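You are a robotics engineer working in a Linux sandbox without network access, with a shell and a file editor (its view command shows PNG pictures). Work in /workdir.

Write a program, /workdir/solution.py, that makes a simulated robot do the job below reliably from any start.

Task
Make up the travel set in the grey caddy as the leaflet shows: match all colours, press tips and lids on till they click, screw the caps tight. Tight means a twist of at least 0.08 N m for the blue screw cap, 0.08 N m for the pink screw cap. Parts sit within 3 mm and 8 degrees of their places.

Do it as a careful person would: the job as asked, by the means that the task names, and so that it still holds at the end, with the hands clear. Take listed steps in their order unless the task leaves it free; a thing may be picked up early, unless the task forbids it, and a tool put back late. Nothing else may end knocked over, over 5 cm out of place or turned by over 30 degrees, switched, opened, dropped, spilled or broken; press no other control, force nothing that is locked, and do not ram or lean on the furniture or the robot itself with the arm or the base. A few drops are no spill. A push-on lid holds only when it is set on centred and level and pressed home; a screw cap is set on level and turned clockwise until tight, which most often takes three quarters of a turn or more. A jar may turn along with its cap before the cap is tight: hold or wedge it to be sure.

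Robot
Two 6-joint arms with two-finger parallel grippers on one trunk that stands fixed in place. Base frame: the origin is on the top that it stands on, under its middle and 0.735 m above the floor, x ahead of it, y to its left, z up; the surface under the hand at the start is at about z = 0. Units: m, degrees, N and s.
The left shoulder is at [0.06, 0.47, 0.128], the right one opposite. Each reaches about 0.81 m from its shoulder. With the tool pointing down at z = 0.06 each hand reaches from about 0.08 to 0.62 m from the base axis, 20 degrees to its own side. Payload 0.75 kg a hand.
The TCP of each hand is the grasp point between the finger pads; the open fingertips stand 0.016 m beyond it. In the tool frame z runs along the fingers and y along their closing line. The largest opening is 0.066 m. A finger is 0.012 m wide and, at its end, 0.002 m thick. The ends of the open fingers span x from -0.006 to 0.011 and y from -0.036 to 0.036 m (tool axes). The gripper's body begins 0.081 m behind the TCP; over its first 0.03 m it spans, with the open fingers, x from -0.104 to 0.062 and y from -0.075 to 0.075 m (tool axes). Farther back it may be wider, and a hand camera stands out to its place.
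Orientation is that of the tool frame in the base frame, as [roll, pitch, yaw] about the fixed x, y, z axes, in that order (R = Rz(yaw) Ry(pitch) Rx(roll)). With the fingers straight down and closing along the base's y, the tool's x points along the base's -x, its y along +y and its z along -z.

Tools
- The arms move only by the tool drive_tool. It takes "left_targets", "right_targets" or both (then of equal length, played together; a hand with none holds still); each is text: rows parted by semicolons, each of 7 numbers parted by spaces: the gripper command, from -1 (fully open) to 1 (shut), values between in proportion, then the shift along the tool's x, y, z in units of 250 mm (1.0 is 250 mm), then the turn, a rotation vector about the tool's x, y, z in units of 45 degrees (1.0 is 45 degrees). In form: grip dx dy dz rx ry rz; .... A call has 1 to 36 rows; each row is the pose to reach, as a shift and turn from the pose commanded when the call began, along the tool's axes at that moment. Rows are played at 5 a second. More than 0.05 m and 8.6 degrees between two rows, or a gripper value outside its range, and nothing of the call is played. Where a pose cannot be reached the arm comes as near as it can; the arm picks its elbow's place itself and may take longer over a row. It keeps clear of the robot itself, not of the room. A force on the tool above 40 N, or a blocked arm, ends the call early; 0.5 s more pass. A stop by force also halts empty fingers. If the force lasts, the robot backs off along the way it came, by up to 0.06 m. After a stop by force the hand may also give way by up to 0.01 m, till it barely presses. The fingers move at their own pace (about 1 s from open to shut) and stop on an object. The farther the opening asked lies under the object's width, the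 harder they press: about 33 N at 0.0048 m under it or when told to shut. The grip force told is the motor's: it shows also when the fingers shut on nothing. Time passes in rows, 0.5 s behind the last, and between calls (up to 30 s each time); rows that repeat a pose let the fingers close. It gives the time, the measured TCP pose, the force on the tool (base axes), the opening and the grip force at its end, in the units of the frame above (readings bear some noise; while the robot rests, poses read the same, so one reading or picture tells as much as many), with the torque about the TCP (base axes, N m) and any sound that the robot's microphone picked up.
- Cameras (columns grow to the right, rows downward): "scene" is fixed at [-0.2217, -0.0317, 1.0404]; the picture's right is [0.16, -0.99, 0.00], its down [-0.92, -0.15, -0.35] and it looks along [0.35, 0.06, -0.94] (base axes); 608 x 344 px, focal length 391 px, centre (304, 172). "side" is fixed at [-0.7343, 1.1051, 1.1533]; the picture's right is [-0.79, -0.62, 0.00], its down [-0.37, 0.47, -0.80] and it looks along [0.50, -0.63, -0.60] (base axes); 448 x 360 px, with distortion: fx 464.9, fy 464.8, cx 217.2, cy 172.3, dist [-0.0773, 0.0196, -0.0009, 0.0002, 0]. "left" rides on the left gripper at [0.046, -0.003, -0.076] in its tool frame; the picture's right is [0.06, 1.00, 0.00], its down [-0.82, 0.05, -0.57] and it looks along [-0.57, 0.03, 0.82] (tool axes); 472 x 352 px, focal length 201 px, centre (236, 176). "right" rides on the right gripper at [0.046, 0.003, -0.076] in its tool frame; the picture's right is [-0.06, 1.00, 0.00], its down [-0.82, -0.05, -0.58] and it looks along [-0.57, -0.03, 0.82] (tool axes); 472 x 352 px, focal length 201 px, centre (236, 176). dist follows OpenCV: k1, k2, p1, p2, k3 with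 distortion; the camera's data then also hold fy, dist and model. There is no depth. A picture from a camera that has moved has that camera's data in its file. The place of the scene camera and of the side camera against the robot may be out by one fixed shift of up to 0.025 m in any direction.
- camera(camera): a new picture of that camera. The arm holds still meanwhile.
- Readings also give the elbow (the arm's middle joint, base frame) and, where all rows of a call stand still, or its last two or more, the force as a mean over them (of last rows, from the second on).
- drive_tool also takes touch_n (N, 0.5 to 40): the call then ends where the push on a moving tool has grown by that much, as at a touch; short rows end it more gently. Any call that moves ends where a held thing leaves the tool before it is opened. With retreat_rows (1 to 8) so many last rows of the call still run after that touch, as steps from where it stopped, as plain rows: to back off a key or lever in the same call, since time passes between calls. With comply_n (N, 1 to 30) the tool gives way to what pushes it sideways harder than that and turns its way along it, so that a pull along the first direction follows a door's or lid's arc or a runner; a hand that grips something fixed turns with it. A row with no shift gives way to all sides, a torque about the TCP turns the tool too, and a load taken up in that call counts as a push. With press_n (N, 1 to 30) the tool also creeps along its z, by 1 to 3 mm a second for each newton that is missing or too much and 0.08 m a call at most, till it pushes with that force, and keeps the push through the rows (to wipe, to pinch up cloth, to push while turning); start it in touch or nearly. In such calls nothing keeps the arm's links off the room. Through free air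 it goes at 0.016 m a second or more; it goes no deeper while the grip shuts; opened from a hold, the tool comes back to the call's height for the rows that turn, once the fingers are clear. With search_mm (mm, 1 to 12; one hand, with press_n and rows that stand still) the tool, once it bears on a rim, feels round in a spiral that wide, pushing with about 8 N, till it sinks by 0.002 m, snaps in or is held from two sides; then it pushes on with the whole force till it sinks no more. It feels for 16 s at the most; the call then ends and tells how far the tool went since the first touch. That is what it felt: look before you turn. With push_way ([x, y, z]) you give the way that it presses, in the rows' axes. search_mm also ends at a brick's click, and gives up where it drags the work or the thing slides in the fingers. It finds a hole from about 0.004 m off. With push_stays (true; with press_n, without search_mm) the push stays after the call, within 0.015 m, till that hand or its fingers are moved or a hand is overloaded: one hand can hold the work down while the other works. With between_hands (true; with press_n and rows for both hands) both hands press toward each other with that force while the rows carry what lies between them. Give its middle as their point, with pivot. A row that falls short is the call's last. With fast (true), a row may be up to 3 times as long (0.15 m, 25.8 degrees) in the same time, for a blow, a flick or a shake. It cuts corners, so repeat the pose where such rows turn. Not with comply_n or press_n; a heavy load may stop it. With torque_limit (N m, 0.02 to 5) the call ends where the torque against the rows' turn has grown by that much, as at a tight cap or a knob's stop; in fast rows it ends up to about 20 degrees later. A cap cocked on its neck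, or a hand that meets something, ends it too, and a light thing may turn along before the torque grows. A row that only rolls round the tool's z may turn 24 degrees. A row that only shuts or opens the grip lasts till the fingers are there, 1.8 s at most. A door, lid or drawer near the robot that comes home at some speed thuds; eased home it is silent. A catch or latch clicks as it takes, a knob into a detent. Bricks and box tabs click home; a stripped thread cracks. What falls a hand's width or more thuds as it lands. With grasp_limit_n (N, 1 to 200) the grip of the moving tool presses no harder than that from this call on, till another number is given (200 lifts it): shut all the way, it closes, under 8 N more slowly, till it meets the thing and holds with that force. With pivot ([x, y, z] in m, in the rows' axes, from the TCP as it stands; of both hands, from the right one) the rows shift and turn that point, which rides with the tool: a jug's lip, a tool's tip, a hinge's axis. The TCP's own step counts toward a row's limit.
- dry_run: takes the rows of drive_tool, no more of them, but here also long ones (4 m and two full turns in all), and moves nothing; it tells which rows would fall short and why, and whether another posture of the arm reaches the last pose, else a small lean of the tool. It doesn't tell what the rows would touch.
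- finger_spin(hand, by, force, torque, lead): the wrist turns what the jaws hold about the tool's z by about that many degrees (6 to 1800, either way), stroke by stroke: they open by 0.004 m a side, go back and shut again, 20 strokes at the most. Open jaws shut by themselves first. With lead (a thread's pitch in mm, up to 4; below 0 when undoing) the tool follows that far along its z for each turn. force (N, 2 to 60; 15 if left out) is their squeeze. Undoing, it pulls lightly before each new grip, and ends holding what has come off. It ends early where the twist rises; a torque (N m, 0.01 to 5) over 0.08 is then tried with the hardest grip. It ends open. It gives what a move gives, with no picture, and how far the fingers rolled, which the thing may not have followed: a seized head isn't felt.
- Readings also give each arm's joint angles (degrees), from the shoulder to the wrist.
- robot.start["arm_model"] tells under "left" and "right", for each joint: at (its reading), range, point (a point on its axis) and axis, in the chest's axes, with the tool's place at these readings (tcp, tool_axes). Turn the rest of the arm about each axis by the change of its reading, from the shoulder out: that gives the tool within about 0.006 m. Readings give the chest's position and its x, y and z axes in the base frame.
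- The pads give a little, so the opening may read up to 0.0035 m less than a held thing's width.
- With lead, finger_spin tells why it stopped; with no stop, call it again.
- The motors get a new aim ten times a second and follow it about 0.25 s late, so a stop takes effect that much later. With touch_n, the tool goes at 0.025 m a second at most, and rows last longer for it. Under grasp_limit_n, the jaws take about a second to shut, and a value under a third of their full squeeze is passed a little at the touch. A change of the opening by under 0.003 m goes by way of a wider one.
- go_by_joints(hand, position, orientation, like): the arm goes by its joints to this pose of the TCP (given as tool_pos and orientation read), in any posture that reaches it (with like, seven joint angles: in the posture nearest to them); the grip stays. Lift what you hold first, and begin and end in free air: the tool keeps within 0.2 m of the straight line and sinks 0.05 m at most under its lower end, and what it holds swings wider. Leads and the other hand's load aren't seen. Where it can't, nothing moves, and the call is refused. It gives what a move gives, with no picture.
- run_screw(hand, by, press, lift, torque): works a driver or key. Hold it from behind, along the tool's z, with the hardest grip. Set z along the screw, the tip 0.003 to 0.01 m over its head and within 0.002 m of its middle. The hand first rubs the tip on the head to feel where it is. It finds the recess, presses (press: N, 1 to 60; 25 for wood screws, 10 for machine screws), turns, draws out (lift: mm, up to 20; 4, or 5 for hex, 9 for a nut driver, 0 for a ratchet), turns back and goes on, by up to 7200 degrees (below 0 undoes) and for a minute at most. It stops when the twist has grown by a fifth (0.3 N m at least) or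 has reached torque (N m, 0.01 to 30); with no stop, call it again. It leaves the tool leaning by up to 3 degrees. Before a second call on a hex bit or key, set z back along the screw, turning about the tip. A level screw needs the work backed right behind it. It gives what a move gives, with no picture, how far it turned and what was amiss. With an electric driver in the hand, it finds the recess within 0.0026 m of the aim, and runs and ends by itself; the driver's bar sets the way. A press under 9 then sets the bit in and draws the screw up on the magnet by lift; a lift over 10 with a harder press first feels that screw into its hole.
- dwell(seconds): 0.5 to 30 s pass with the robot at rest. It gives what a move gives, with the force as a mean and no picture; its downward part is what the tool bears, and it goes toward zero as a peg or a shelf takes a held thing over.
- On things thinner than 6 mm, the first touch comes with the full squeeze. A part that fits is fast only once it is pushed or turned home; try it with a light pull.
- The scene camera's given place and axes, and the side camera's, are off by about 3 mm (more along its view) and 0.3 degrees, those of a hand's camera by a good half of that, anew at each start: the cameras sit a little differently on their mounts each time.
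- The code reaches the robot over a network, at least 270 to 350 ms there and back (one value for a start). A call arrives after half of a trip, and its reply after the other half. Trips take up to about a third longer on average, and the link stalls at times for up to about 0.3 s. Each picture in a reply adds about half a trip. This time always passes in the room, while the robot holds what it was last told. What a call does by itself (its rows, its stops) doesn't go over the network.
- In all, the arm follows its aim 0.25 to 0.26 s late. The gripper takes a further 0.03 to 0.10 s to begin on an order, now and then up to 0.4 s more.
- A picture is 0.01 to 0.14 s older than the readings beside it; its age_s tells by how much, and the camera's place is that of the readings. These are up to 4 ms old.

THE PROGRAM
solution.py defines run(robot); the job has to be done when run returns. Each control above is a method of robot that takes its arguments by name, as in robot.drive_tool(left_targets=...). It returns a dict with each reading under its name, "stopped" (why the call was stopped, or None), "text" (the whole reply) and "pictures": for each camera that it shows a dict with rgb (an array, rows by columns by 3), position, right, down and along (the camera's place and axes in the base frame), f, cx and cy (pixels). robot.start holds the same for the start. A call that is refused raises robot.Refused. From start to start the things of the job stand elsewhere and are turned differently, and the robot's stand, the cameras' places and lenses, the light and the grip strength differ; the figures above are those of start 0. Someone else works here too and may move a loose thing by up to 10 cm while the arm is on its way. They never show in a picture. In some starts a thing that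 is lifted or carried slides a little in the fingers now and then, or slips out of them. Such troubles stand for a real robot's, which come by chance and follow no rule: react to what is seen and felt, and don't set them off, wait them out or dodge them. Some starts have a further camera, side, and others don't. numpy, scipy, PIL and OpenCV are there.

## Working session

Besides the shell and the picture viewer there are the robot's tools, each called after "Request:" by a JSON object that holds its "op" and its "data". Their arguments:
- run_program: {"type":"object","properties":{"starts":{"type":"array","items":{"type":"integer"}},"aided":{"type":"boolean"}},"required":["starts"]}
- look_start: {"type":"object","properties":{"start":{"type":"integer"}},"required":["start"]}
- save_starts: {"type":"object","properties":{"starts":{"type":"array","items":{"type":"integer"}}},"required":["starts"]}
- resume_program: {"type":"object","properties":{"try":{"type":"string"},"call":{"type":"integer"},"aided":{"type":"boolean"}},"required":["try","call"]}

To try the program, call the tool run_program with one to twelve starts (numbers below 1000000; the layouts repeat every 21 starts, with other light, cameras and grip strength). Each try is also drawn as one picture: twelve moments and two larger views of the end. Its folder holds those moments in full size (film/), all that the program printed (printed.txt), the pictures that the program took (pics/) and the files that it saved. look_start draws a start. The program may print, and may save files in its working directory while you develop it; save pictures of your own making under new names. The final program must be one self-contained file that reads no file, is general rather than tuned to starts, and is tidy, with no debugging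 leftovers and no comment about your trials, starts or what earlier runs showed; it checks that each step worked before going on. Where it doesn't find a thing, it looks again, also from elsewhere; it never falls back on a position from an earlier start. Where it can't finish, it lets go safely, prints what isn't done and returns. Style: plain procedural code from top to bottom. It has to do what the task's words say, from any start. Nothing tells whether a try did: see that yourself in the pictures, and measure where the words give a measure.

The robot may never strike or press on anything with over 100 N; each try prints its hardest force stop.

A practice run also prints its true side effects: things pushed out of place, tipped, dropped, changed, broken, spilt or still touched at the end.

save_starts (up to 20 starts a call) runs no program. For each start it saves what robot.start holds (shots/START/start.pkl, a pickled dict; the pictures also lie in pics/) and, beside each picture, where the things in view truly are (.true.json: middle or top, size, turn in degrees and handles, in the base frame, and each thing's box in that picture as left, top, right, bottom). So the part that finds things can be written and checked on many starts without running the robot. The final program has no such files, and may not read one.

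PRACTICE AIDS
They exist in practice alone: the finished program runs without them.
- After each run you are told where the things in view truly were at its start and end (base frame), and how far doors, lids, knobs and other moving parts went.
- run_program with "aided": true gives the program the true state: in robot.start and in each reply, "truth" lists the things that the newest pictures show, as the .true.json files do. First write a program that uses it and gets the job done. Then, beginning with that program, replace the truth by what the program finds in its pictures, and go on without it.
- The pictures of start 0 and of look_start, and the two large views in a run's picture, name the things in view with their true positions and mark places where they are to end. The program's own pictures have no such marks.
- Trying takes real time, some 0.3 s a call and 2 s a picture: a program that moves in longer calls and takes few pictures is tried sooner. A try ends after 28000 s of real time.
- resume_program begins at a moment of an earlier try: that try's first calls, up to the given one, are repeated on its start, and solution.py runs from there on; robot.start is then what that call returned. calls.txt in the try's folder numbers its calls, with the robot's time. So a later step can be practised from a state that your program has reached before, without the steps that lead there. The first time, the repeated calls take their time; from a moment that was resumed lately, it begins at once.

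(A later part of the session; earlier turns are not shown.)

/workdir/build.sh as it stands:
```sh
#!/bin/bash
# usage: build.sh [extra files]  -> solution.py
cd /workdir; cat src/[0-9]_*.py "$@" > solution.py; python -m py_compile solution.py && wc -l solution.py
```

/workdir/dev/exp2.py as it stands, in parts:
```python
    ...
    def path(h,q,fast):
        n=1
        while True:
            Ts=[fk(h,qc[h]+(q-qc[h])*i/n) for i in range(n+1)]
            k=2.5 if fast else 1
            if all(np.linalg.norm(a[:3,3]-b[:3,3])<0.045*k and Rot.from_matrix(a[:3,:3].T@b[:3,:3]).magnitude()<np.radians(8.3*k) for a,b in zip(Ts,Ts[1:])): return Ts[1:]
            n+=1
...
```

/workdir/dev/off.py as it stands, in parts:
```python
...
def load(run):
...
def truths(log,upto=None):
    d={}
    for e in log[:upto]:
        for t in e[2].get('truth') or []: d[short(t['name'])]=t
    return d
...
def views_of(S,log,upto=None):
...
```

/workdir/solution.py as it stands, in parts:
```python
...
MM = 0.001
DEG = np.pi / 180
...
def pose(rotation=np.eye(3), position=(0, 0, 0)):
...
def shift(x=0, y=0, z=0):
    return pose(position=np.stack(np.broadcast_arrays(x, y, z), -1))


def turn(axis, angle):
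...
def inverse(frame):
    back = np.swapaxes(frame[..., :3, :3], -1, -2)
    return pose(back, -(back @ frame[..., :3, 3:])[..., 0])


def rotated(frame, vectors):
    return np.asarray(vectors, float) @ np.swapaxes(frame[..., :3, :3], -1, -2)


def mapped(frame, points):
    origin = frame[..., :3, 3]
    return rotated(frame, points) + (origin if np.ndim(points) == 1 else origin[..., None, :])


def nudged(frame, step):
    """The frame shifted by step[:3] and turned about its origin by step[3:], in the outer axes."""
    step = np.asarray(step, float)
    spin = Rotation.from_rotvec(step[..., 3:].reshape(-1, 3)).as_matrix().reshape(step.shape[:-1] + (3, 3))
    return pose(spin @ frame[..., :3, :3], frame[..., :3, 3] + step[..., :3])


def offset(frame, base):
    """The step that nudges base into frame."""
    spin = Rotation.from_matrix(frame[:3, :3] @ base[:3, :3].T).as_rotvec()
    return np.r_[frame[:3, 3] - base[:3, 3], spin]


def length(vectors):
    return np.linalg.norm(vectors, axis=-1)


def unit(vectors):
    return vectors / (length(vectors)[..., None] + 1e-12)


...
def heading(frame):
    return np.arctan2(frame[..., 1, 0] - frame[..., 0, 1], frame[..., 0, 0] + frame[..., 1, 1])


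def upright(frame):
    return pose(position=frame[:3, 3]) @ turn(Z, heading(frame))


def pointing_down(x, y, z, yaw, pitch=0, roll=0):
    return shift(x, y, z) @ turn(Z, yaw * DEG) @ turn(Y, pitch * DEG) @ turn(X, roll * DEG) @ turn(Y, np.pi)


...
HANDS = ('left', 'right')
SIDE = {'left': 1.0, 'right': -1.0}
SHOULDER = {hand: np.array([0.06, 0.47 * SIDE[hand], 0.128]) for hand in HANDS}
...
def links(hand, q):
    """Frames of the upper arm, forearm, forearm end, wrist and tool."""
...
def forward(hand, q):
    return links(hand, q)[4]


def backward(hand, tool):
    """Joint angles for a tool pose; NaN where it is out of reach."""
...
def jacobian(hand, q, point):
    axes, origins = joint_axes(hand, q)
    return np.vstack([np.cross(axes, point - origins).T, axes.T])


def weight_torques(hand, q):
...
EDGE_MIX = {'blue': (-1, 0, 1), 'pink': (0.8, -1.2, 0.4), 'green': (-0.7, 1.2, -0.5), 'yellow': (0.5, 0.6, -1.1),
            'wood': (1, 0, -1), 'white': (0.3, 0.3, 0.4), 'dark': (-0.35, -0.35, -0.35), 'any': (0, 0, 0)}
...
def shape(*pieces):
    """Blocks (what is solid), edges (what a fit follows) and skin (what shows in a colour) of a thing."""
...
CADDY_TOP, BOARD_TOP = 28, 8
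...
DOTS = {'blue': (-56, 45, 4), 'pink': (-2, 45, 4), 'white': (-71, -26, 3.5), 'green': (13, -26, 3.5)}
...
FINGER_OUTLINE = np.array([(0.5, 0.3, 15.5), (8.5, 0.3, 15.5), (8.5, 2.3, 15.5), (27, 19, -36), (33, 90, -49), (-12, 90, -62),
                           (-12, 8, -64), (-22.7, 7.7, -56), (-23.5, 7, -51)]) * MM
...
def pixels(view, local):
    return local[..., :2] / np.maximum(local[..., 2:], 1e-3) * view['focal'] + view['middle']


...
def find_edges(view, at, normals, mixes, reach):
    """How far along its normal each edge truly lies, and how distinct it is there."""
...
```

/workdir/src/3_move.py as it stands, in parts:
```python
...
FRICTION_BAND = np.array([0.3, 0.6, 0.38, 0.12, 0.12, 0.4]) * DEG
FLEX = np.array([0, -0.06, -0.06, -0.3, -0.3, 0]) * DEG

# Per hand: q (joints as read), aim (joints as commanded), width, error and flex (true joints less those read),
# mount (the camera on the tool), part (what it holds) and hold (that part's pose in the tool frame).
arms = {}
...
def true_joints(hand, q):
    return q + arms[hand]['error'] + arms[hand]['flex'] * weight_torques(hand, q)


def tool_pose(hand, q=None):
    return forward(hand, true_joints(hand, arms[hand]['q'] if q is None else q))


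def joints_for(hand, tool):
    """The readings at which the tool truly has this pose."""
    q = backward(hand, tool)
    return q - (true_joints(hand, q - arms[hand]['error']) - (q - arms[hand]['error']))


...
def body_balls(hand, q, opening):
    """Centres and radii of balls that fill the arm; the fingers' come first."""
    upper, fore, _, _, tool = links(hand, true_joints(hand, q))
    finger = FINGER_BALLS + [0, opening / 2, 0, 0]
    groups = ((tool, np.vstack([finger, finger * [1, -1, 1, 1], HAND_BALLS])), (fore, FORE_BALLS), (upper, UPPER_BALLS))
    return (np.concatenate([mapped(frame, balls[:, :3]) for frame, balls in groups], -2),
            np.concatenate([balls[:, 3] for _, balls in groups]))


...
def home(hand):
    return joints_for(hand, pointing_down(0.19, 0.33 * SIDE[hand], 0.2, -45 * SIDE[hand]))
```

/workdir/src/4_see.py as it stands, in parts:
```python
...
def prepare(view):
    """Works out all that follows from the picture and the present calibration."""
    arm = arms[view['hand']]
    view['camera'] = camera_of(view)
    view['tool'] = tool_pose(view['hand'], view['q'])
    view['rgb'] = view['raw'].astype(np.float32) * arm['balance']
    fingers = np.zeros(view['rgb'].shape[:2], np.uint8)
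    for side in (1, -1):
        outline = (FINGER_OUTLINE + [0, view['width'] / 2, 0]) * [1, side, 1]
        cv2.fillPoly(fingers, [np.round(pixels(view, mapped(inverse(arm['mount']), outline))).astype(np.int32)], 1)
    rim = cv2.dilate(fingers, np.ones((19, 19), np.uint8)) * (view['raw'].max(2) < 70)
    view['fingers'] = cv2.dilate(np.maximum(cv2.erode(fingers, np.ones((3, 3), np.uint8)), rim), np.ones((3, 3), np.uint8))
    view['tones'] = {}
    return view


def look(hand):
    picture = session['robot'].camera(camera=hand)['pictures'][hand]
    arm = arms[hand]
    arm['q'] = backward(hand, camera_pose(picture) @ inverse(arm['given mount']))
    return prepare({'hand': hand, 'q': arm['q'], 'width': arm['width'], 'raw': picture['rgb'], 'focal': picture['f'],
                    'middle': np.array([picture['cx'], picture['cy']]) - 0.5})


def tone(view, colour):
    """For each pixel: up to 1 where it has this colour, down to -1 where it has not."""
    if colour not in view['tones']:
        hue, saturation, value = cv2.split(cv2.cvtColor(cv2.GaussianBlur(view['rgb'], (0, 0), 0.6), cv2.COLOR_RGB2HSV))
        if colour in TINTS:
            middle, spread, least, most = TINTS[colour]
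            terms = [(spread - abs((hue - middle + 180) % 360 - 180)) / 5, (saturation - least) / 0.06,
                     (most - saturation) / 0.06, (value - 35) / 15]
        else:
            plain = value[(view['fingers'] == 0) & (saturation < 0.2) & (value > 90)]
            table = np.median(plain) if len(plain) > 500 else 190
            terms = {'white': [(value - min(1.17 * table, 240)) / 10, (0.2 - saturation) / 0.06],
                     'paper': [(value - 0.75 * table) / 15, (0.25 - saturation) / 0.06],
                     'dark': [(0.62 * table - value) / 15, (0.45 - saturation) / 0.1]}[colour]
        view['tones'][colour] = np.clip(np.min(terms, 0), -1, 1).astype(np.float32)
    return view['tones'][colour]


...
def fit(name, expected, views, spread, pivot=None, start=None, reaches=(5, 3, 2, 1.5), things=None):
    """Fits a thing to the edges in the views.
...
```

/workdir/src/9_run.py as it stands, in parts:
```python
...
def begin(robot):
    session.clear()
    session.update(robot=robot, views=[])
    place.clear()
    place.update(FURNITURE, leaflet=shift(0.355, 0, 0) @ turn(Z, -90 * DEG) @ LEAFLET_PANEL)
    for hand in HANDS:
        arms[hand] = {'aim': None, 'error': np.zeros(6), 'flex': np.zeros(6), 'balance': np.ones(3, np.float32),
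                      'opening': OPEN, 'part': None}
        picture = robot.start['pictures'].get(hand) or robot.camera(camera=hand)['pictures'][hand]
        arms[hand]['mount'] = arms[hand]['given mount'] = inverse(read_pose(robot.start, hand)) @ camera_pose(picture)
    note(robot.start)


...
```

View /workdir/v/a.png

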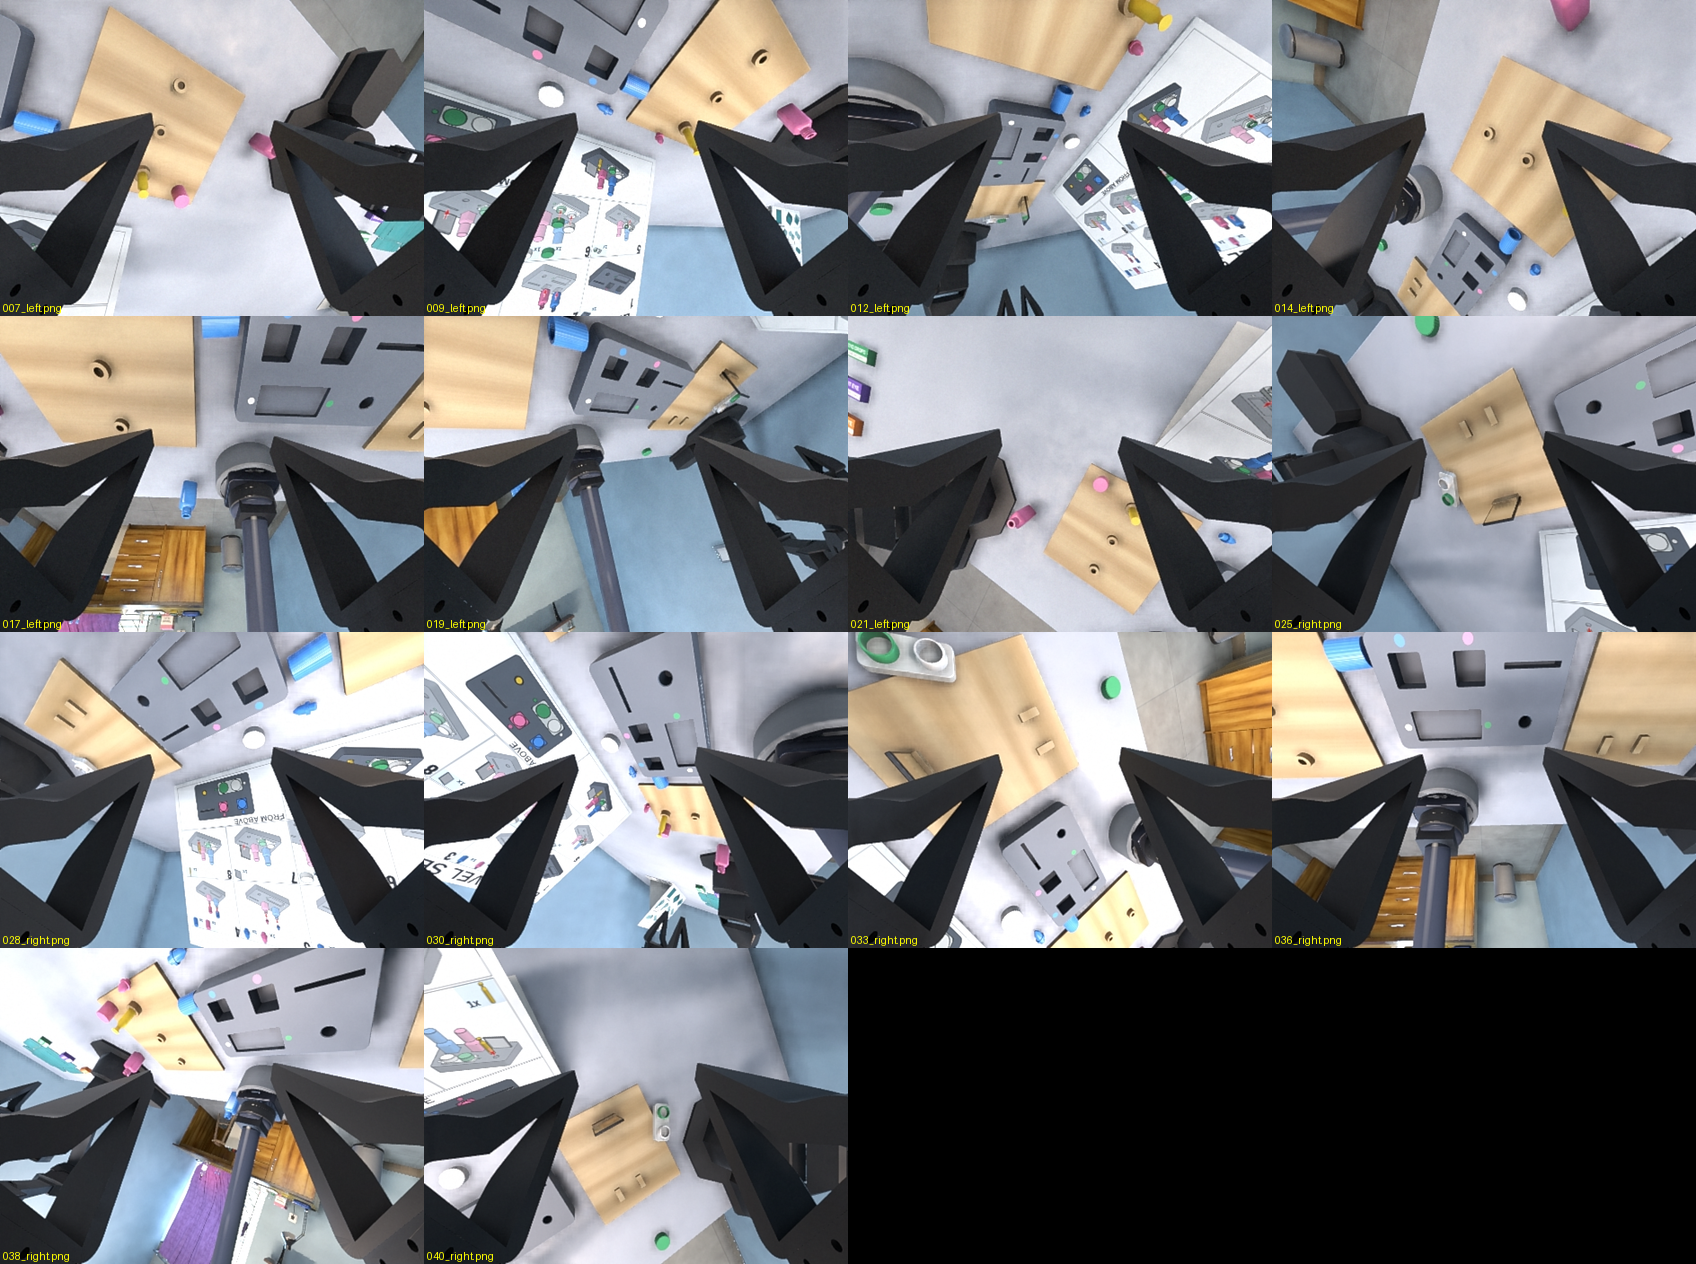

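```bash
cd /workdir; python - <<'E'
s=open('src/4_see.py').read()
s=s.replace("view['rgb'] = view['raw'].astype(np.float32) * arm['balance']","view['rgb'] = np.minimum(view['raw'] * arm['balance'], 255).astype(np.float32)")
old=s[s.index("            plain = value["):s.index("        view['tones'][colour] = np.clip")]
new='''            grey = (view['fingers'] == 0) & (saturation < 0.15) & (value > 80)
            grey = (grey & (value > 0.75 * np.median(np.r_[value[grey], 190]))).astype(np.float32)
            small = [cv2.GaussianBlur(image[::4, ::4], (0, 0), 12) for image in (grey * value + 0.19, grey + 0.001)]
            table = cv2.resize(small[0] / small[1], value.shape[::-1])
            terms = {'white': [np.maximum((value - 1.13 * table) / 12, np.minimum((value - 248) / 8, 0.3)), (0.2 - saturation) / 0.06],
                     'paper': [(value - 0.7 * table) / 15, (0.25 - saturation) / 0.06],
                     'dark': [(0.62 * table - value) / 15, (0.45 - saturation) / 0.1]}[colour]
'''
s=s.replace(old,new);open('src/4_see.py','w').write(s)
s=open('src/3_move.py').read()
s=s.replace("pointing_down(0.19, 0.33 * SIDE[hand], 0.2, -45 * SIDE[hand])","pointing_down(0.27, 0.40 * SIDE[hand], 0.2, -20 * SIDE[hand])")
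open('src/3_move.py','w').write(s)
E
cat > src/5_find.py <<'E'


# ---------------------------------------------------------------- finding things

def blobs(view, colour, least=4):
    """Middle (pixels) and area of each patch of this colour."""
    mask = ((tone(view, colour) > 0) & (view['fingers'] == 0)).astype(np.uint8)
    _, _, stats, middles = cv2.connectedComponentsWithStats(mask)
    keep = stats[1:, cv2.CC_STAT_AREA] >= least
    return middles[1:][keep], stats[1:, cv2.CC_STAT_AREA][keep]


def on_level(view, at, height):
    """Where the rays through these pixels meet a level plane."""
    rays = rotated(view['camera'], np.c_[(at - view['middle']) / view['focal'], np.ones(len(at))])
    eye = view['camera'][:3, 3]
    return eye + rays * ((height - eye[Z]) / np.minimum(rays[:, Z], -1e-3))[..., None]


def on_table(points):
    return (points[..., X] > -0.13) & (points[..., X] < 0.52) & (abs(points[..., Y]) < 0.56)


def caddy_in(view, guesses=()):
    """The caddy's pose as this one view has it, found by pairs of its coloured dots; None if it doesn't show."""
    eye, dots, guesses = view['camera'][:3, 3], [], list(guesses)
    for colour in ('blue', 'pink', 'green'):
        at, areas = blobs(view, colour, 3)
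        points = on_level(view, at, CADDY_TOP * MM)
        usual = np.pi * (DOTS[colour][2] * MM * view['focal'] / mapped(inverse(view['camera']), points)[:, Z]) ** 2
        keep = on_table(points) & (areas < 2.5 * usual) & (areas > 0.15 * usual)
        dots += [(np.r_[DOTS[colour][:2], CADDY_TOP] * MM, point) for point in points[keep]]
    for k, (own_a, a) in enumerate(dots):
        for own_b, b in dots[:k]:
            scale = length(own_b - own_a) / length(b - a)
            if 0.82 < scale < 1.22:
                yaw = np.arctan2(*(b - a)[1::-1]) - np.arctan2(*(own_b - own_a)[1::-1])
                guesses.append(shift(*(eye + scale * (a - eye))) @ turn(Z, yaw) @ shift(*-own_a))
    quick = [fit('caddy', guess, [view], (8, 8, 8, 4, 4, 4), reaches=(6, 4), things={}) for guess in guesses]
    best = None
    for trial in sorted(quick, key=lambda trial: -trial['count'])[:3]:
        trial = fit('caddy', trial['pose'], [view], (20, 20, 20, 8, 8, 8), reaches=(5, 3, 3, 2, 1.5), things={})
        if trial['share'] > 0.6 and trial['count'] > (best['count'] if best else 70):
            best = trial
    return best


def calibrate(sightings):
    """Fits both arms' joint errors and camera mounts to sightings of the caddy; gives the caddy's pose."""
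    spread = np.r_[[3 * DEG] * 6, [2 * MM] * 3, [0.2 * DEG] * 3, 0.04 * DEG, 0.04 * DEG, 0.2 * DEG]
    guess = upright(shift(z=-sightings[0]['pose'][Z, 3]) @ sightings[0]['pose'])

    def adopt(values):
        for hand, own in zip(HANDS, values[:30].reshape(2, 15) * spread):
            arms[hand].update(error=own[:6], mount=arms[hand]['given mount'] @ nudged(pose(), own[6:12]),
                              flex=FLEX + [0, own[12], own[13], own[14], own[14], 0])
        return nudged(guess, [values[30] * 0.05, values[31] * 0.05, 0, 0, 0, values[32] * 0.2])

    def misses(values):
        caddy, result = adopt(values), [values]
        for hand in HANDS:
            own = [s for s in sightings if s['view']['hand'] == hand]
            if own:
                cameras = tool_pose(hand, np.array([s['view']['q'] for s in own])) @ arms[hand]['mount']
                result += [s['scale'] @ offset(camera @ s['seen'], caddy) for s, camera in zip(own, cameras)]
        return np.concatenate(result)

    for sighting in sightings:
        play_of_joints = jacobian(sighting['view']['hand'], sighting['view']['q'], guess[:3, 3]) * 0.04 * DEG
        doubt = np.linalg.inv(sighting['information'] + np.eye(6)) + play_of_joints @ play_of_joints.T
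        sighting['scale'] = np.linalg.cholesky(np.linalg.inv(doubt)).T
    values = least_squares(misses, np.zeros(33), max_nfev=8).x
    values = least_squares(misses, values, loss='soft_l1', max_nfev=10).x
    for sighting, miss in zip(sorted(sightings, key=lambda s: s['view']['hand']), misses(values)[33:].reshape(-1, 6)):
        sighting['miss'] = length(miss)
    return adopt(values)


def balance_colours(views):
    for hand in HANDS:
        colours = np.vstack([view['raw'][::4, ::4][view['fingers'][::4, ::4] == 0] for view in views if view['hand'] == hand])
        plain = colours[(colours.min(1) > 100) & (colours.max(1) < 245) & (colours.min(1) > 0.72 * colours.max(1))]
        cast = np.median(plain / plain.mean(1, keepdims=True), 0)
        arms[hand]['balance'] = cast.max() / cast


def sight_caddy(views, guesses=()):
    sightings = []
    for view in views:
        found = caddy_in(prepare(view), guesses)
        if found:
            sightings.append({**found, 'view': view, 'seen': inverse(view['camera']) @ found['pose']})
    return sightings
E
./build.sh; cat > t15.py <<'E'
import sys;sys.path.insert(0,'dev')
from off import *
import solution as S
from solution import *
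for run in sys.argv[1:]:
    log=load(run);V=views_of(S,log);tr=truths(log);t=time.time()
    balance_colours(V);sg=sight_caddy(V);t1=time.time()
    c=calibrate(sg);t2=time.time()
    print(run,'%.1f %.1f'%(t1-t,t2-t1),[(V.index(s['view']) if 0 else [id(v) for v in V].index(id(s['view'])),round(float(s['share']),2),int(s['count']),round(float(s['miss']),1)) for s in sg])
    rest=[v for v in V if not any(s['view'] is v for s in sg)];s2=sight_caddy(rest,[c]);c=calibrate(sg+s2)
    print('   more',[([id(v) for v in V].index(id(s['view'])),round(float(s['share']),2),int(s['count']),round(float(s['miss']),1)) for s in s2],'caddy err',(c[:2,3]-tr['caddy']['centre'][:2])*1000,round(heading(c)/DEG-tr['caddy']['yaw'],1),'%.1f'%(time.time()-t2))
    for h in HANDS: print('   ',arms[h]['error']/DEG,arms[h]['flex'][[1,2,4]]/DEG,offset(arms[h]['mount'],arms[h]['given mount'])/[MM,MM,MM,DEG,DEG,DEG],arms[h]['balance'])
E
python t15.py 006_start{0,1,2,3,4,5,7,8,9}
```

```text
837 solution.py
006_start0 1.0 0.6 [(1, 1.0, 192, 0.8), (2, 0.99, 216, 1.6), (3, 0.97, 270, 3.2), (4, 0.99, 402, 1.4), (5, 0.98, 312, 0.5), (7, 0.96, 164, 2.0), (8, 0.97, 306, 1.3), (9, 0.97, 298, 2.5), (10, 0.94, 295, 1.6), (11, 0.94, 388, 1.9), (12, 0.97, 368, 1.0)]
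   more [(13, 0.89, 83, 2.0)] caddy err [ 1.58 -0.89] 0.0 0.6
    [ 0.21  0.09 -0.04  0.62 -0.65 -3.5 ] [-0.02 -0.07 -0.27] [ 0.19 -0.23  0.94  0.1  -0.09  0.02] [1.17 1.08 1.  ]
    [-0.37  0.21  0.25  0.14  0.3   1.05] [-0.01 -0.06 -0.14] [-2.38 -0.05 -0.3   0.05 -0.17  0.  ] [1.15 1.07 1.  ]
006_start1 0.9 0.5 [(1, 1.0, 260, 1.0), (2, 0.99, 223, 1.9), (3, 0.96, 272, 2.7), (4, 0.99, 403, 0.9), (5, 0.99, 322, 1.4), (8, 1.0, 326, 0.6), (9, 1.0, 306, 1.2), (10, 0.97, 301, 2.2), (11, 0.97, 409, 1.3), (12, 0.98, 374, 1.0)]
   more [(0, 1.0, 71, 1.4), (7, 0.97, 114, 2.5), (13, 0.95, 80, 1.1)] caddy err [0.34 0.3 ] -0.2 0.7
    [ 0.23 -0.06  0.36 -0.11 -0.92  1.21] [ 0.01 -0.06 -0.12] [ 4.91  1.57 -4.42  0.1   0.05 -0.02] [1.05 1.04 1.  ]
    [-0.48 -0.25  0.51  0.88  0.04  1.05] [ 0.03 -0.06 -0.18] [-2.1   1.44  0.21  0.09  0.03 -0.01] [1.06 1.06 1.  ]
006_start2 0.7 0.5 [(1, 0.98, 209, 1.0), (2, 0.99, 202, 2.3), (3, 0.97, 273, 3.8), (4, 0.99, 388, 2.0), (5, 0.99, 317, 1.5), (8, 0.95, 305, 2.3), (9, 0.94, 299, 2.4), (10, 0.9, 284, 1.7), (12, 0.92, 334, 1.5)]
   more [(7, 0.91, 141, 3.2), (11, 0.91, 380, 1.3)] caddy err [ 1.9  -1.88] -0.3 0.6
    [-0.25  0.05 -0.23  0.76  0.08  3.46] [-0.02 -0.07 -0.12] [ 4.43 -1.12 -3.63 -0.02 -0.12 -0.  ] [1.14 1.11 1.  ]
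    [ 0.6   0.45  0.13 -2.09 -0.45 -2.07] [-0.03 -0.06 -0.09] [ 0.02 -0.93  0.25  0.11 -0.03  0.  ] [1.2  1.12 1.  ]
006_start3 0.7 0.5 [(2, 1.0, 246, 1.1), (3, 0.98, 196, 1.9), (4, 0.97, 248, 1.7), (5, 0.99, 336, 1.3), (8, 0.98, 367, 1.4), (9, 0.98, 337, 2.9), (10, 1.0, 330, 0.8), (11, 0.99, 265, 1.0), (12, 0.98, 283, 1.3)]
   more [(1, 1.0, 277, 2.6)] caddy err [-8.79  1.89] -0.2 0.7
    [-0.   -0.38  0.48  0.46  2.34 -2.08] [ 0.01 -0.06 -0.25] [ 2.49 -1.82 -2.7   0.24  0.06  0.05] [1.03 1.04 1.  ]
    [-0.85 -0.69  0.97  2.89  1.94  0.9 ] [-0.02 -0.07 -0.09] [ 1.51 -0.53 -0.55 -0.04 -0.03  0.01] [1.13 1.08 1.  ]
006_start4 0.8 0.5 [(1, 1.0, 178, 1.4), (2, 0.99, 230, 1.2), (3, 0.96, 280, 1.6), (4, 0.99, 340, 2.0), (5, 1.0, 310, 1.0), (7, 0.98, 189, 0.8), (8, 1.0, 328, 2.4), (9, 0.99, 307, 2.8), (10, 0.98, 294, 2.6), (11, 0.98, 431, 1.8), (12, 0.99, 373, 1.2)]
   more [(13, 1.0, 85, 2.1)] caddy err [4.07 3.39] 0.3 0.9
    [ 1.15 -0.04  0.55 -4.11 -1.29  1.58] [ 0.   -0.07 -0.04] [-0.14 -0.94 -2.04 -0.05 -0.1   0.  ] [1.02 1.02 1.  ]
    [-1.13 -0.13  0.22  3.78 -1.33 -0.24] [-0.03 -0.08 -0.27] [-0.28  0.06  0.76  0.12  0.02  0.  ] [1.02 1.03 1.  ]
006_start5 0.5 0.4 [(1, 0.99, 253, 1.0), (2, 0.97, 216, 1.2), (3, 0.93, 255, 1.9), (4, 0.99, 360, 1.3), (5, 0.98, 321, 2.0), (9, 0.98, 322, 0.0)]
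   more [(7, 0.99, 138, 1.1), (8, 0.97, 334, 1.9), (10, 0.91, 294, 1.2), (11, 0.95, 388, 0.6)] caddy err [ 0.49 -2.01] 0.5 0.8
    [-1.02 -0.14  0.51  2.55  0.24 -2.  ] [ 0.01 -0.06 -0.29] [ 0.18 -0.09 -2.39  0.08 -0.05  0.01] [1.08 1.06 1.  ]
    [ 0.08  0.06  0.32 -0.45 -0.18 -2.02] [ 0.03 -0.05  0.07] [ 0.59  0.12 -0.01  0.06  0.17 -0.01] [1.1  1.08 1.  ]
006_start7 0.8 0.6 [(1, 1.0, 162, 1.9), (2, 1.0, 187, 1.8), (3, 0.94, 258, 1.4), (4, 0.98, 352, 1.6), (5, 0.98, 305, 1.5), (7, 0.91, 162, 4.1), (8, 0.91, 289, 4.4), (9, 0.87, 268, 4.1), (10, 0.8, 254, 2.1), (11, 0.9, 371, 2.1), (12, 0.88, 334, 1.3)]
   more [(13, 0.85, 81, 3.0)] caddy err [-2.38  0.05] -0.1 0.7
    [ 0.67  0.2   0.53 -2.07  0.22 -1.83] [-0.05 -0.06 -0.37] [ 0.33  0.15 -0.98  0.07  0.17  0.01] [1.04 1.02 1.  ]
    [ 0.    0.33  0.91  0.02 -0.6   1.88] [-0.03 -0.05 -0.34] [-2.61 -0.04 -3.12  0.26  0.    0.04] [1.05 1.04 1.  ]
006_start8 0.8 0.6 [(1, 1.0, 326, 7.1), (2, 0.96, 270, 2.9), (3, 0.94, 256, 1.1), (4, 1.0, 305, 4.5), (5, 0.96, 306, 3.9), (7, 0.99, 173, 2.3), (8, 0.99, 401, 1.9), (9, 0.99, 365, 2.0), (10, 0.99, 322, 2.7), (11, 0.98, 357, 2.9), (12, 1.0, 381, 1.8)]
   more [] caddy err [ 4.46 -2.86] -0.5 0.7
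    [-1.68 -1.03  0.87  5.43 -1.46 -1.83] [-0.02 -0.07 -0.17] [ 0.86 -0.18  0.32  0.   -0.09  0.01] [1.07 1.05 1.  ]
    [ 0.06 -0.43  0.49 -1.02 -0.99  0.21] [ 0.03 -0.06  0.11] [ 0.7  -1.09  1.24  0.1  -0.27  0.01] [1.11 1.08 1.  ]
006_start9 0.9 0.5 [(1, 1.0, 337, 2.1), (2, 0.99, 295, 3.8), (3, 0.99, 302, 1.6), (4, 0.99, 368, 3.9), (5, 0.98, 362, 2.9), (8, 1.0, 345, 2.6), (9, 0.95, 267, 2.0), (10, 0.98, 286, 2.5), (11, 0.99, 366, 2.4), (12, 0.99, 351, 2.7)]
   more [(0, 1.0, 106, 1.3), (7, 0.99, 105, 3.1)] caddy err [4.39 1.8 ] -0.2 0.7
    [-0.34 -0.76  0.55  0.47 -0.3  -0.68] [ 0.05 -0.06 -0.08] [ 2.13 -0.38 -0.63  0.07 -0.04  0.01] [1.07 1.04 1.  ]
    [-0.9  -0.37  0.6   3.21 -1.93  0.22] [ 0.03 -0.06  0.03] [ 1.42  0.09 -1.78  0.09 -0.03  0.  ] [1.04 1.05 1.  ]
```

```bash
cd /workdir; cat > t16.py <<'E'
import sys,os;sys.path.insert(0,'dev')
from off import *
import solution as S
from solution import *
D={}
if not os.path.exists('v/sg.pkl'):
  for run in ['006_start%d'%s for s in(0,1,2,3,4,5,7,8,9)]:
    log=load(run);V=views_of(S,log);tr=truths(log)
    balance_colours(V);sg=sight_caddy(V);c=calibrate(sg);sg=sight_caddy(V,[c]);c=calibrate(sg)
    D[run]=dict(c=c,tr=tr['caddy'],given={h:arms[h]['given mount'] for h in HANDS},sg=[dict(hand=s['view']['hand'],q=s['view']['q'],seen=s['seen'],scale=s['scale']) for s in sg])
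  pickle.dump(D,open('v/sg.pkl','wb'))
D=pickle.load(open('v/sg.pkl','rb'))
def model(h,q,p,given,mode):
    tau=weight_torques(h,q)
    qq=q+p[:6]+tau*np.r_[0,p[12],p[13]-0.06*DEG,p[14]-0.2*DEG,p[14]-0.2*DEG,0]
    if mode=='gain': qq=qq+p[15:21]*(q-np.array([80,10,90,0,90,0])*DEG)*0.01
    T=forward(h,qq)
    if mode=='base': T=shift(*(p[15:18]*0.004))@T
    if mode=='basetilt': T=shift(*SHOULDER[h])@nudged(pose(),np.r_[0,0,0,p[15:17]*0.005,0])@shift(*-SHOULDER[h])@T
    if mode=='link':
        L=links(h,qq);T=pose(position=L[0][:,:3,2]*p[15]*0.002+L[1][:,:3,2]*p[16]*0.002)@T
    return T@given@nudged(pose(),p[6:12])
sp=np.r_[[3*DEG]*6,[2.5*MM]*3,[0.2*DEG]*3,0.05*DEG,0.04*DEG,0.2*DEG,[1]*6]
for run,d in D.items():
    o=[]
    for mode,pin in(('',0),('',1),('gain',1),('base',1),('basetilt',1),('link',1)):
        c0=shift(*d['tr']['centre'][:2],0)@turn(Z,d['tr']['yaw']*DEG)
        def f(v):
            c=nudged(c0,np.r_[v[42:44]*(0.0003 if pin else 0.05),0,0,0,v[44]*(0.005 if pin else 0.2)]);r=[v]
            for k,h in enumerate(HANDS):
                own=[s for s in d['sg'] if s['hand']==h];C=model(h,np.array([s['q'] for s in own]),v[21*k:21*k+21]*sp,d['given'][h],mode)
                r+=[s['scale']@offset(cm@s['seen'],c) for s,cm in zip(own,C)]
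            return np.concatenate(r)
        s=least_squares(f,np.zeros(45),max_nfev=8)
        if not pin: o.append('sd %s'%(np.sqrt(np.diag(np.linalg.inv(s.jac.T@s.jac))[42:44])*50))
        o.append('%s%d %.0f'%(mode,pin,2*s.cost))
    print(run,*o)
E
python t16.py
```

```text
006_start0 sd [0.52 0.36] 0 43 1 54 gain1 46 base1 42 basetilt1 43 link1 51
006_start1 sd [0.5  0.35] 0 44 1 45 gain1 37 base1 36 basetilt1 44 link1 43
006_start2 sd [0.56 0.37] 0 66 1 92 gain1 74 base1 61 basetilt1 73 link1 80
006_start3 sd [0.54 0.38] 0 46 1 269 gain1 242 base1 41 basetilt1 226 link1 251
006_start4 sd [0.52 0.36] 0 47 1 143 gain1 90 base1 42 basetilt1 125 link1 113
006_start5 sd [0.67 0.4 ] 0 31 1 51 gain1 25 base1 21 basetilt1 48 link1 37
006_start7 sd [0.54 0.38] 0 94 1 105 gain1 73 base1 76 basetilt1 83 link1 88
006_start8 sd [0.53 0.36] 0 109 1 214 gain1 105 base1 48 basetilt1 212 link1 107
006_start9 sd [0.54 0.35] 0 90 1 158 gain1 97 base1 49 basetilt1 154 link1 120
```

```bash
cd /workdir; cat >> t16.py <<'E'
    mode='base';pin=1
    s=least_squares(f,np.zeros(45),max_nfev=8)
    for k in(0,1):
        p=s.x[21*k:21*k+21]*sp;print('     ',p[:6]/DEG,'mount',p[6:9]*1e3,'flex',p[12:15]/DEG,'base',p[15:18]*4)
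E
sed -i "s/for mode,pin in.*/for mode,pin in(('base',1),):/" t16.py; python t16.py
```

```text
006_start0 base1 42
      [ 0.27  0.1  -0.09  0.62 -0.66 -3.45] mount [-0.15 -0.89  0.9 ] flex [-0.02 -0.01 -0.07] base [-1.15  1.4   0.11]
      [-0.35  0.36  0.14  0.13  0.3   1.08] mount [0.23 1.84 1.48] flex [-0.01  0.    0.13] base [-1.65  0.38  0.91]
006_start1 base1 36
      [ 0.17  0.31  0.07 -0.1  -0.97  1.26] mount [ 1.69 -2.1  -5.6 ] flex [-0.01  0.01  0.17] base [-1.37  0.97  1.86]
      [-0.31  0.02  0.34  0.88  0.03  1.07] mount [1.75 1.31 1.68] flex [ 0.02 -0.    0.05] base [ 0.69 -1.35  0.88]
006_start2 base1 61
      [-0.3   0.08 -0.39  0.78  0.13  3.55] mount [-0.78 -1.43 -5.54] flex [-0.02 -0.01 -0.02] base [-2.55  2.52 -0.71]
      [ 0.78  0.37  0.04 -2.09 -0.37 -2.08] mount [-0.95  0.41 -0.16] flex [-0.02  0.   -0.  ] base [-0.61  1.55 -1.27]
006_start3 base1 41
      [-0.05  0.07  0.03  0.47  2.35 -2.03] mount [-1.99 -0.99 -3.14] flex [-0.    0.   -0.07] base [ 7.67 -0.06  1.22]
      [-0.68 -0.48  0.73  2.87  1.97  0.93] mount [-0.53 -0.88 -1.3 ] flex [-0.02 -0.01  0.  ] base [ 9.64 -3.18  0.01]
006_start4 base1 42
      [ 1.47  0.21  0.27 -4.08 -1.28  1.67] mount [-1.09  1.17 -1.26] flex [-0.01  0.    0.12] base [-1.55 -1.69  0.34]
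      [-1.3   0.1   0.04  3.8  -1.3  -0.21] mount [ 0.35 -0.23  1.08] flex [-0.04 -0.02 -0.09] base [-5.45 -4.05  0.39]
006_start5 base1 21
      [-0.65  0.31  0.19  2.55  0.17 -1.93] mount [-0.35  0.47 -1.17] flex [-0.01  0.01  0.03] base [2.34 4.15 2.28]
      [-0.18  0.23  0.1  -0.44 -0.13 -2.  ] mount [ 0.2  -0.29 -0.66] flex [0.01 0.01 0.08] base [-2.46  1.58 -0.69]
006_start7 base1 76
      [ 0.51 -0.07  0.89 -2.09  0.1  -1.92] mount [ 0.17  0.03 -0.95] flex [-0.01 -0.01  0.05] base [ 1.24 -1.45  1.69]
      [ 0.    0.12  1.09 -0.1  -0.62  1.88] mount [-0.13  3.52 -1.37] flex [-0.01  0.02 -0.11] base [2.07 1.08 0.36]
006_start8 base1 48
      [-1.82 -0.17  0.05  5.52 -1.48 -1.69] mount [-1.   -1.75  1.13] flex [-0.03 -0.   -0.08] base [-6.31  6.64  2.02]
      [ 0.47 -0.18  0.17 -1.   -0.95  0.27] mount [-0.88 -0.86  0.45] flex [0.02 0.   0.01] base [-1.59  0.71 -0.98]
006_start9 base1 49
      [-0.37  0.27 -0.06  0.5  -0.34 -0.63] mount [-0.83 -2.23 -0.85] flex [-0.02 -0.    0.09] base [-5.24  1.11  2.36]
      [-0.69 -0.33  0.32  3.23 -1.82  0.28] mount [ 0.1   0.53 -2.79] flex [ 0.03  0.01 -0.04] base [-2.9  -2.95 -1.99]
```

```bash
cd /workdir; python - <<'E'
s=open('src/3_move.py').read()
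s=s.replace("FLEX = np.array([0, -0.06, -0.06, -0.3, -0.3, 0]) * DEG","FLEX = np.array([0, -0.01, -0.06, -0.17, -0.17, 0]) * DEG")
s=s.replace("""    return forward(hand, true_joints(hand, arms[hand]['q'] if q is None else q))""","""    return arms[hand]['base'] @ forward(hand, true_joints(hand, arms[hand]['q'] if q is None else q))""")
s=s.replace("""    q = backward(hand, tool)
    return q - (true_joints(hand, q - arms[hand]['error']) - (q - arms[hand]['error']))""","""    q = backward(hand, inverse(arms[hand]['base']) @ tool) - arms[hand]['error']
    return q - arms[hand]['flex'] * weight_torques(hand, q)""")
s=s.replace("""    upper, fore, _, _, tool = links(hand, true_joints(hand, q))
    finger =""","""    upper, fore, _, _, tool = (arms[hand]['base'] @ frame for frame in links(hand, true_joints(hand, q)))
    finger =""")
s=s.replace("""error and flex (true joints less those read),
# mount""","""error and flex (true joints less those read),
# base (the arm's shift on its stand), mount""")
open('src/3_move.py','w').write(s)
s=open('src/5_find.py').read()
s=s.replace("0.04 * DEG, 0.04 * DEG, 0.2 * DEG]","0.025 * DEG, 0.02 * DEG, 0.12 * DEG, 4 * MM, 4 * MM, 1.5 * MM]")
s=s.replace("values[:30].reshape(2, 15)","values[:36].reshape(2, 18)").replace("own[14], own[14], 0])","own[14], own[14], 0], base=shift(*own[15:]))")
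s=s.replace("[values[30] * 0.05, values[31] * 0.05, 0, 0, 0, values[32] * 0.2]","[values[36] * 0.05, values[37] * 0.05, 0, 0, 0, values[38] * 0.2]").replace("np.zeros(33)","np.zeros(39)").replace("[33:]","[39:]")
open('src/5_find.py','w').write(s)
s=open('src/9_run.py').read()
s=s.replace("'flex': np.zeros(6),","'flex': np.zeros(6), 'base': pose(),")
open('src/9_run.py','w').write(s)
E
./build.sh; cat > t17.py <<'E'
import sys;sys.path.insert(0,'dev')
from off import *
import solution as S
from solution import *
R=[]
for run in sys.argv[1:]:
    log=load(run);V=views_of(S,log);tr=truths(log);t=time.time()
    balance_colours(V);sg=sight_caddy(V);c=calibrate(sg);sg=sight_caddy(V,[c]);c=calibrate(sg)
    print(run,'miss %.1f'%np.mean([s['miss'] for s in sg]),(c[:2,3]-tr['caddy']['centre'][:2])*1000)
    for h in HANDS:
        own=[prepare(v) for v in V if v['hand']==h];v=dict(own[0]);v['rgb']=np.percentile([o['rgb'] for o in own],70,axis=0).astype(np.float32)
        for mount in(arms[h]['given mount'],arms[h]['mount']):
            o=[]
            for side in(1,-1):
                P=(FINGER_OUTLINE+[0,v['width']/2,0])*[1,side,1];U=pixels(v,mapped(inverse(mount),P))
                for a,b,lo,hi in((0,8,0.04,0.15),(0,8,0.4,0.7),(2,3,0.03,0.15),(2,3,0.3,0.5),(1,0,0.25,0.75)):
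                    at=U[a]+(U[b]-U[a])*np.linspace(lo,hi,8)[:,None];n=unit((U[b]-U[a])[::-1]*[1,-1]);n=n*np.sign(n@(at.mean(0)-U.mean(0)))
                    d,w=find_edges(v,at,np.tile(n,(8,1)),np.tile(EDGE_MIX['dark'],(8,1)),12);o.append(np.median(d))
            R.append(o)
        print('   ',h[0],np.array(R[-2]),np.array(R[-1]))
R=np.array(R);print(R[::2].mean(0),R[::2].std(0));print(R[1::2].mean(0),R[1::2].std(0))
E
python t17.py 006_start{0,1,2,3,4,5,7,8,9}
```

```text
837 solution.py
006_start0 miss 1.6 [ 1.5  -0.78]
    l [  4.05   5.43  -5.74  -3.77   0.31   3.36   4.43  -6.05 -11.5    0.11] [  5.06   6.6   -4.97  -7.18   1.94   2.79   3.78  -5.3  -12.5   -0.04]
    r [ 0.19  0.9   3.09 -5.15  1.03 -0.98 -1.28  3.14 -4.4   0.05] [ 3.05  4.39 -3.36 -3.58  1.06  1.78  2.22 -3.07  0.61 -0.3 ]
006_start1 miss 1.3 [0.34 0.14]
    l [  9.08  11.16  -6.37   4.47   6.93   2.96   4.04  -5.45 -12.5    0.45] [ 1.15  1.32  1.55 -4.76  1.61  0.27  0.73  1.85 -4.89  0.55]
    r [ 0.92  1.47  2.05 -5.94  1.06 -1.91 -2.59  2.54 -4.71 -1.72] [ 0.23  0.41 -1.61 -8.5  -1.34  3.26  4.2  -2.73  0.2   1.35]
006_start2 miss 2.0 [ 1.59 -2.17]
    l [  7.05   9.35  -6.86   1.54   4.69   5.7    8.05  -6.7  -12.11   3.5 ] [ 4.18  5.16 -1.24 -8.54  3.66 -0.47 -0.33  0.48 -7.04 -1.18]
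    r [-0.42  0.45 -0.78 -7.12 -1.76  2.43  2.77 -1.5  -7.46  1.27] [ 1.86  3.3  -1.65 -2.04  0.43  0.45  0.46 -1.21 -7.9  -0.93]
006_start3 miss 1.3 [-9.01  1.44]
    l [  0.21   0.39  -5.97   4.08  -3.66   7.07   2.87  -9.95 -12.5    8.49] [  1.75   2.07  -3.1   -9.94  -0.36   4.31   6.03  -4.18 -11.5    2.11]
    r [ 2.95  3.97 -5.21 -4.09 -0.04  5.08  6.41 -6.21 -4.03  1.56] [ 2.06  2.8  -2.38 -8.92  0.41  2.68  3.4  -3.12 -0.39  0.57]
006_start4 miss 1.6 [3.78 3.07]
    l [ 2.98  3.96 -0.58 -8.36  2.82  2.52  3.57  0.05 -9.04  2.44] [  4.98   6.4   -3.07  -9.73   3.33   0.45   0.87  -1.48 -10.77  -0.89]
    r [ 0.8   1.42 -1.37 -8.32 -0.86  1.38  1.49 -1.7  -4.99 -0.43] [ 1.34  1.95 -1.58 -8.71 -0.12  2.03  2.71 -2.18 -3.47  0.26]
006_start5 miss 1.2 [ 0.16 -2.35]
    l [ 5.55  7.04 -3.75 -7.57  4.    1.5   2.15 -2.36 -5.64  0.05] [ 6.03  7.41 -4.58 -0.96  3.88  0.22  0.51 -2.75 -6.32 -1.83]
    r [ 3.23  4.25 -3.49 -2.69  1.25  1.78  1.94 -2.96 -2.91 -0.41] [ 2.    2.76 -1.48 -7.76  0.88  1.03  1.33 -1.2  -2.08 -0.27]
006_start7 miss 2.2 [-2.16  0.2 ]
    l [ 6.53  8.04 -6.72  5.42  3.38  3.2   4.48 -5.98 -9.14  0.11] [ 5.35  6.52 -5.68  6.2   2.48  2.68  3.88 -5.08 -9.73 -0.14]
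    r [-0.06  0.62  3.21 -4.55  1.18  0.36  0.44  2.89 -4.91  1.54] [  3.1    4.14  -4.88 -12.2    0.39   1.32   1.96  -4.52  -5.51  -1.88]
006_start8 miss 1.7 [ 4.21 -4.1 ]
    l [  2.92   3.52  -3.11  -8.07   0.94   1.58   2.59  -2.76 -11.37  -0.57] [ 4.4   5.46 -1.3  -7.46  3.92 -0.41 -0.06  0.3  -8.61 -1.14]
    r [-0.06  0.55 -1.85 -2.64 -2.14  3.56  4.53 -2.81 -5.19  1.8 ] [ 1.92  2.78 -1.33 -8.8   0.6   1.45  1.85 -1.16 -7.17  0.36]
006_start9 miss 1.7 [4.36 0.97]
    l [ 4.66  5.72 -8.22 -5.    0.27  6.7   9.46 -9.33 -2.35  2.59] [ 4.2   5.06 -3.87 -2.56  2.42  2.83  4.1  -3.48  2.29  0.84]
    r [ 5.97  8.1  -5.65  1.08  3.46  1.88  2.13 -3.85 -3.11 -0.47] [ 4.12  5.48 -3.93  0.14  1.9   0.29  0.27 -2.41 -8.15 -1.91]
[ 3.14  4.24 -3.18 -3.15  1.27  2.68  3.19 -3.28 -7.1   1.13] [2.79 3.32 3.43 4.45 2.54 2.33 2.86 3.75 3.52 2.21]
[ 3.16  4.11 -2.69 -5.85  1.5   1.5   2.11 -2.29 -5.72 -0.25] [1.64 1.98 1.75 4.46 1.51 1.34 1.75 1.89 4.29 1.1 ]
```

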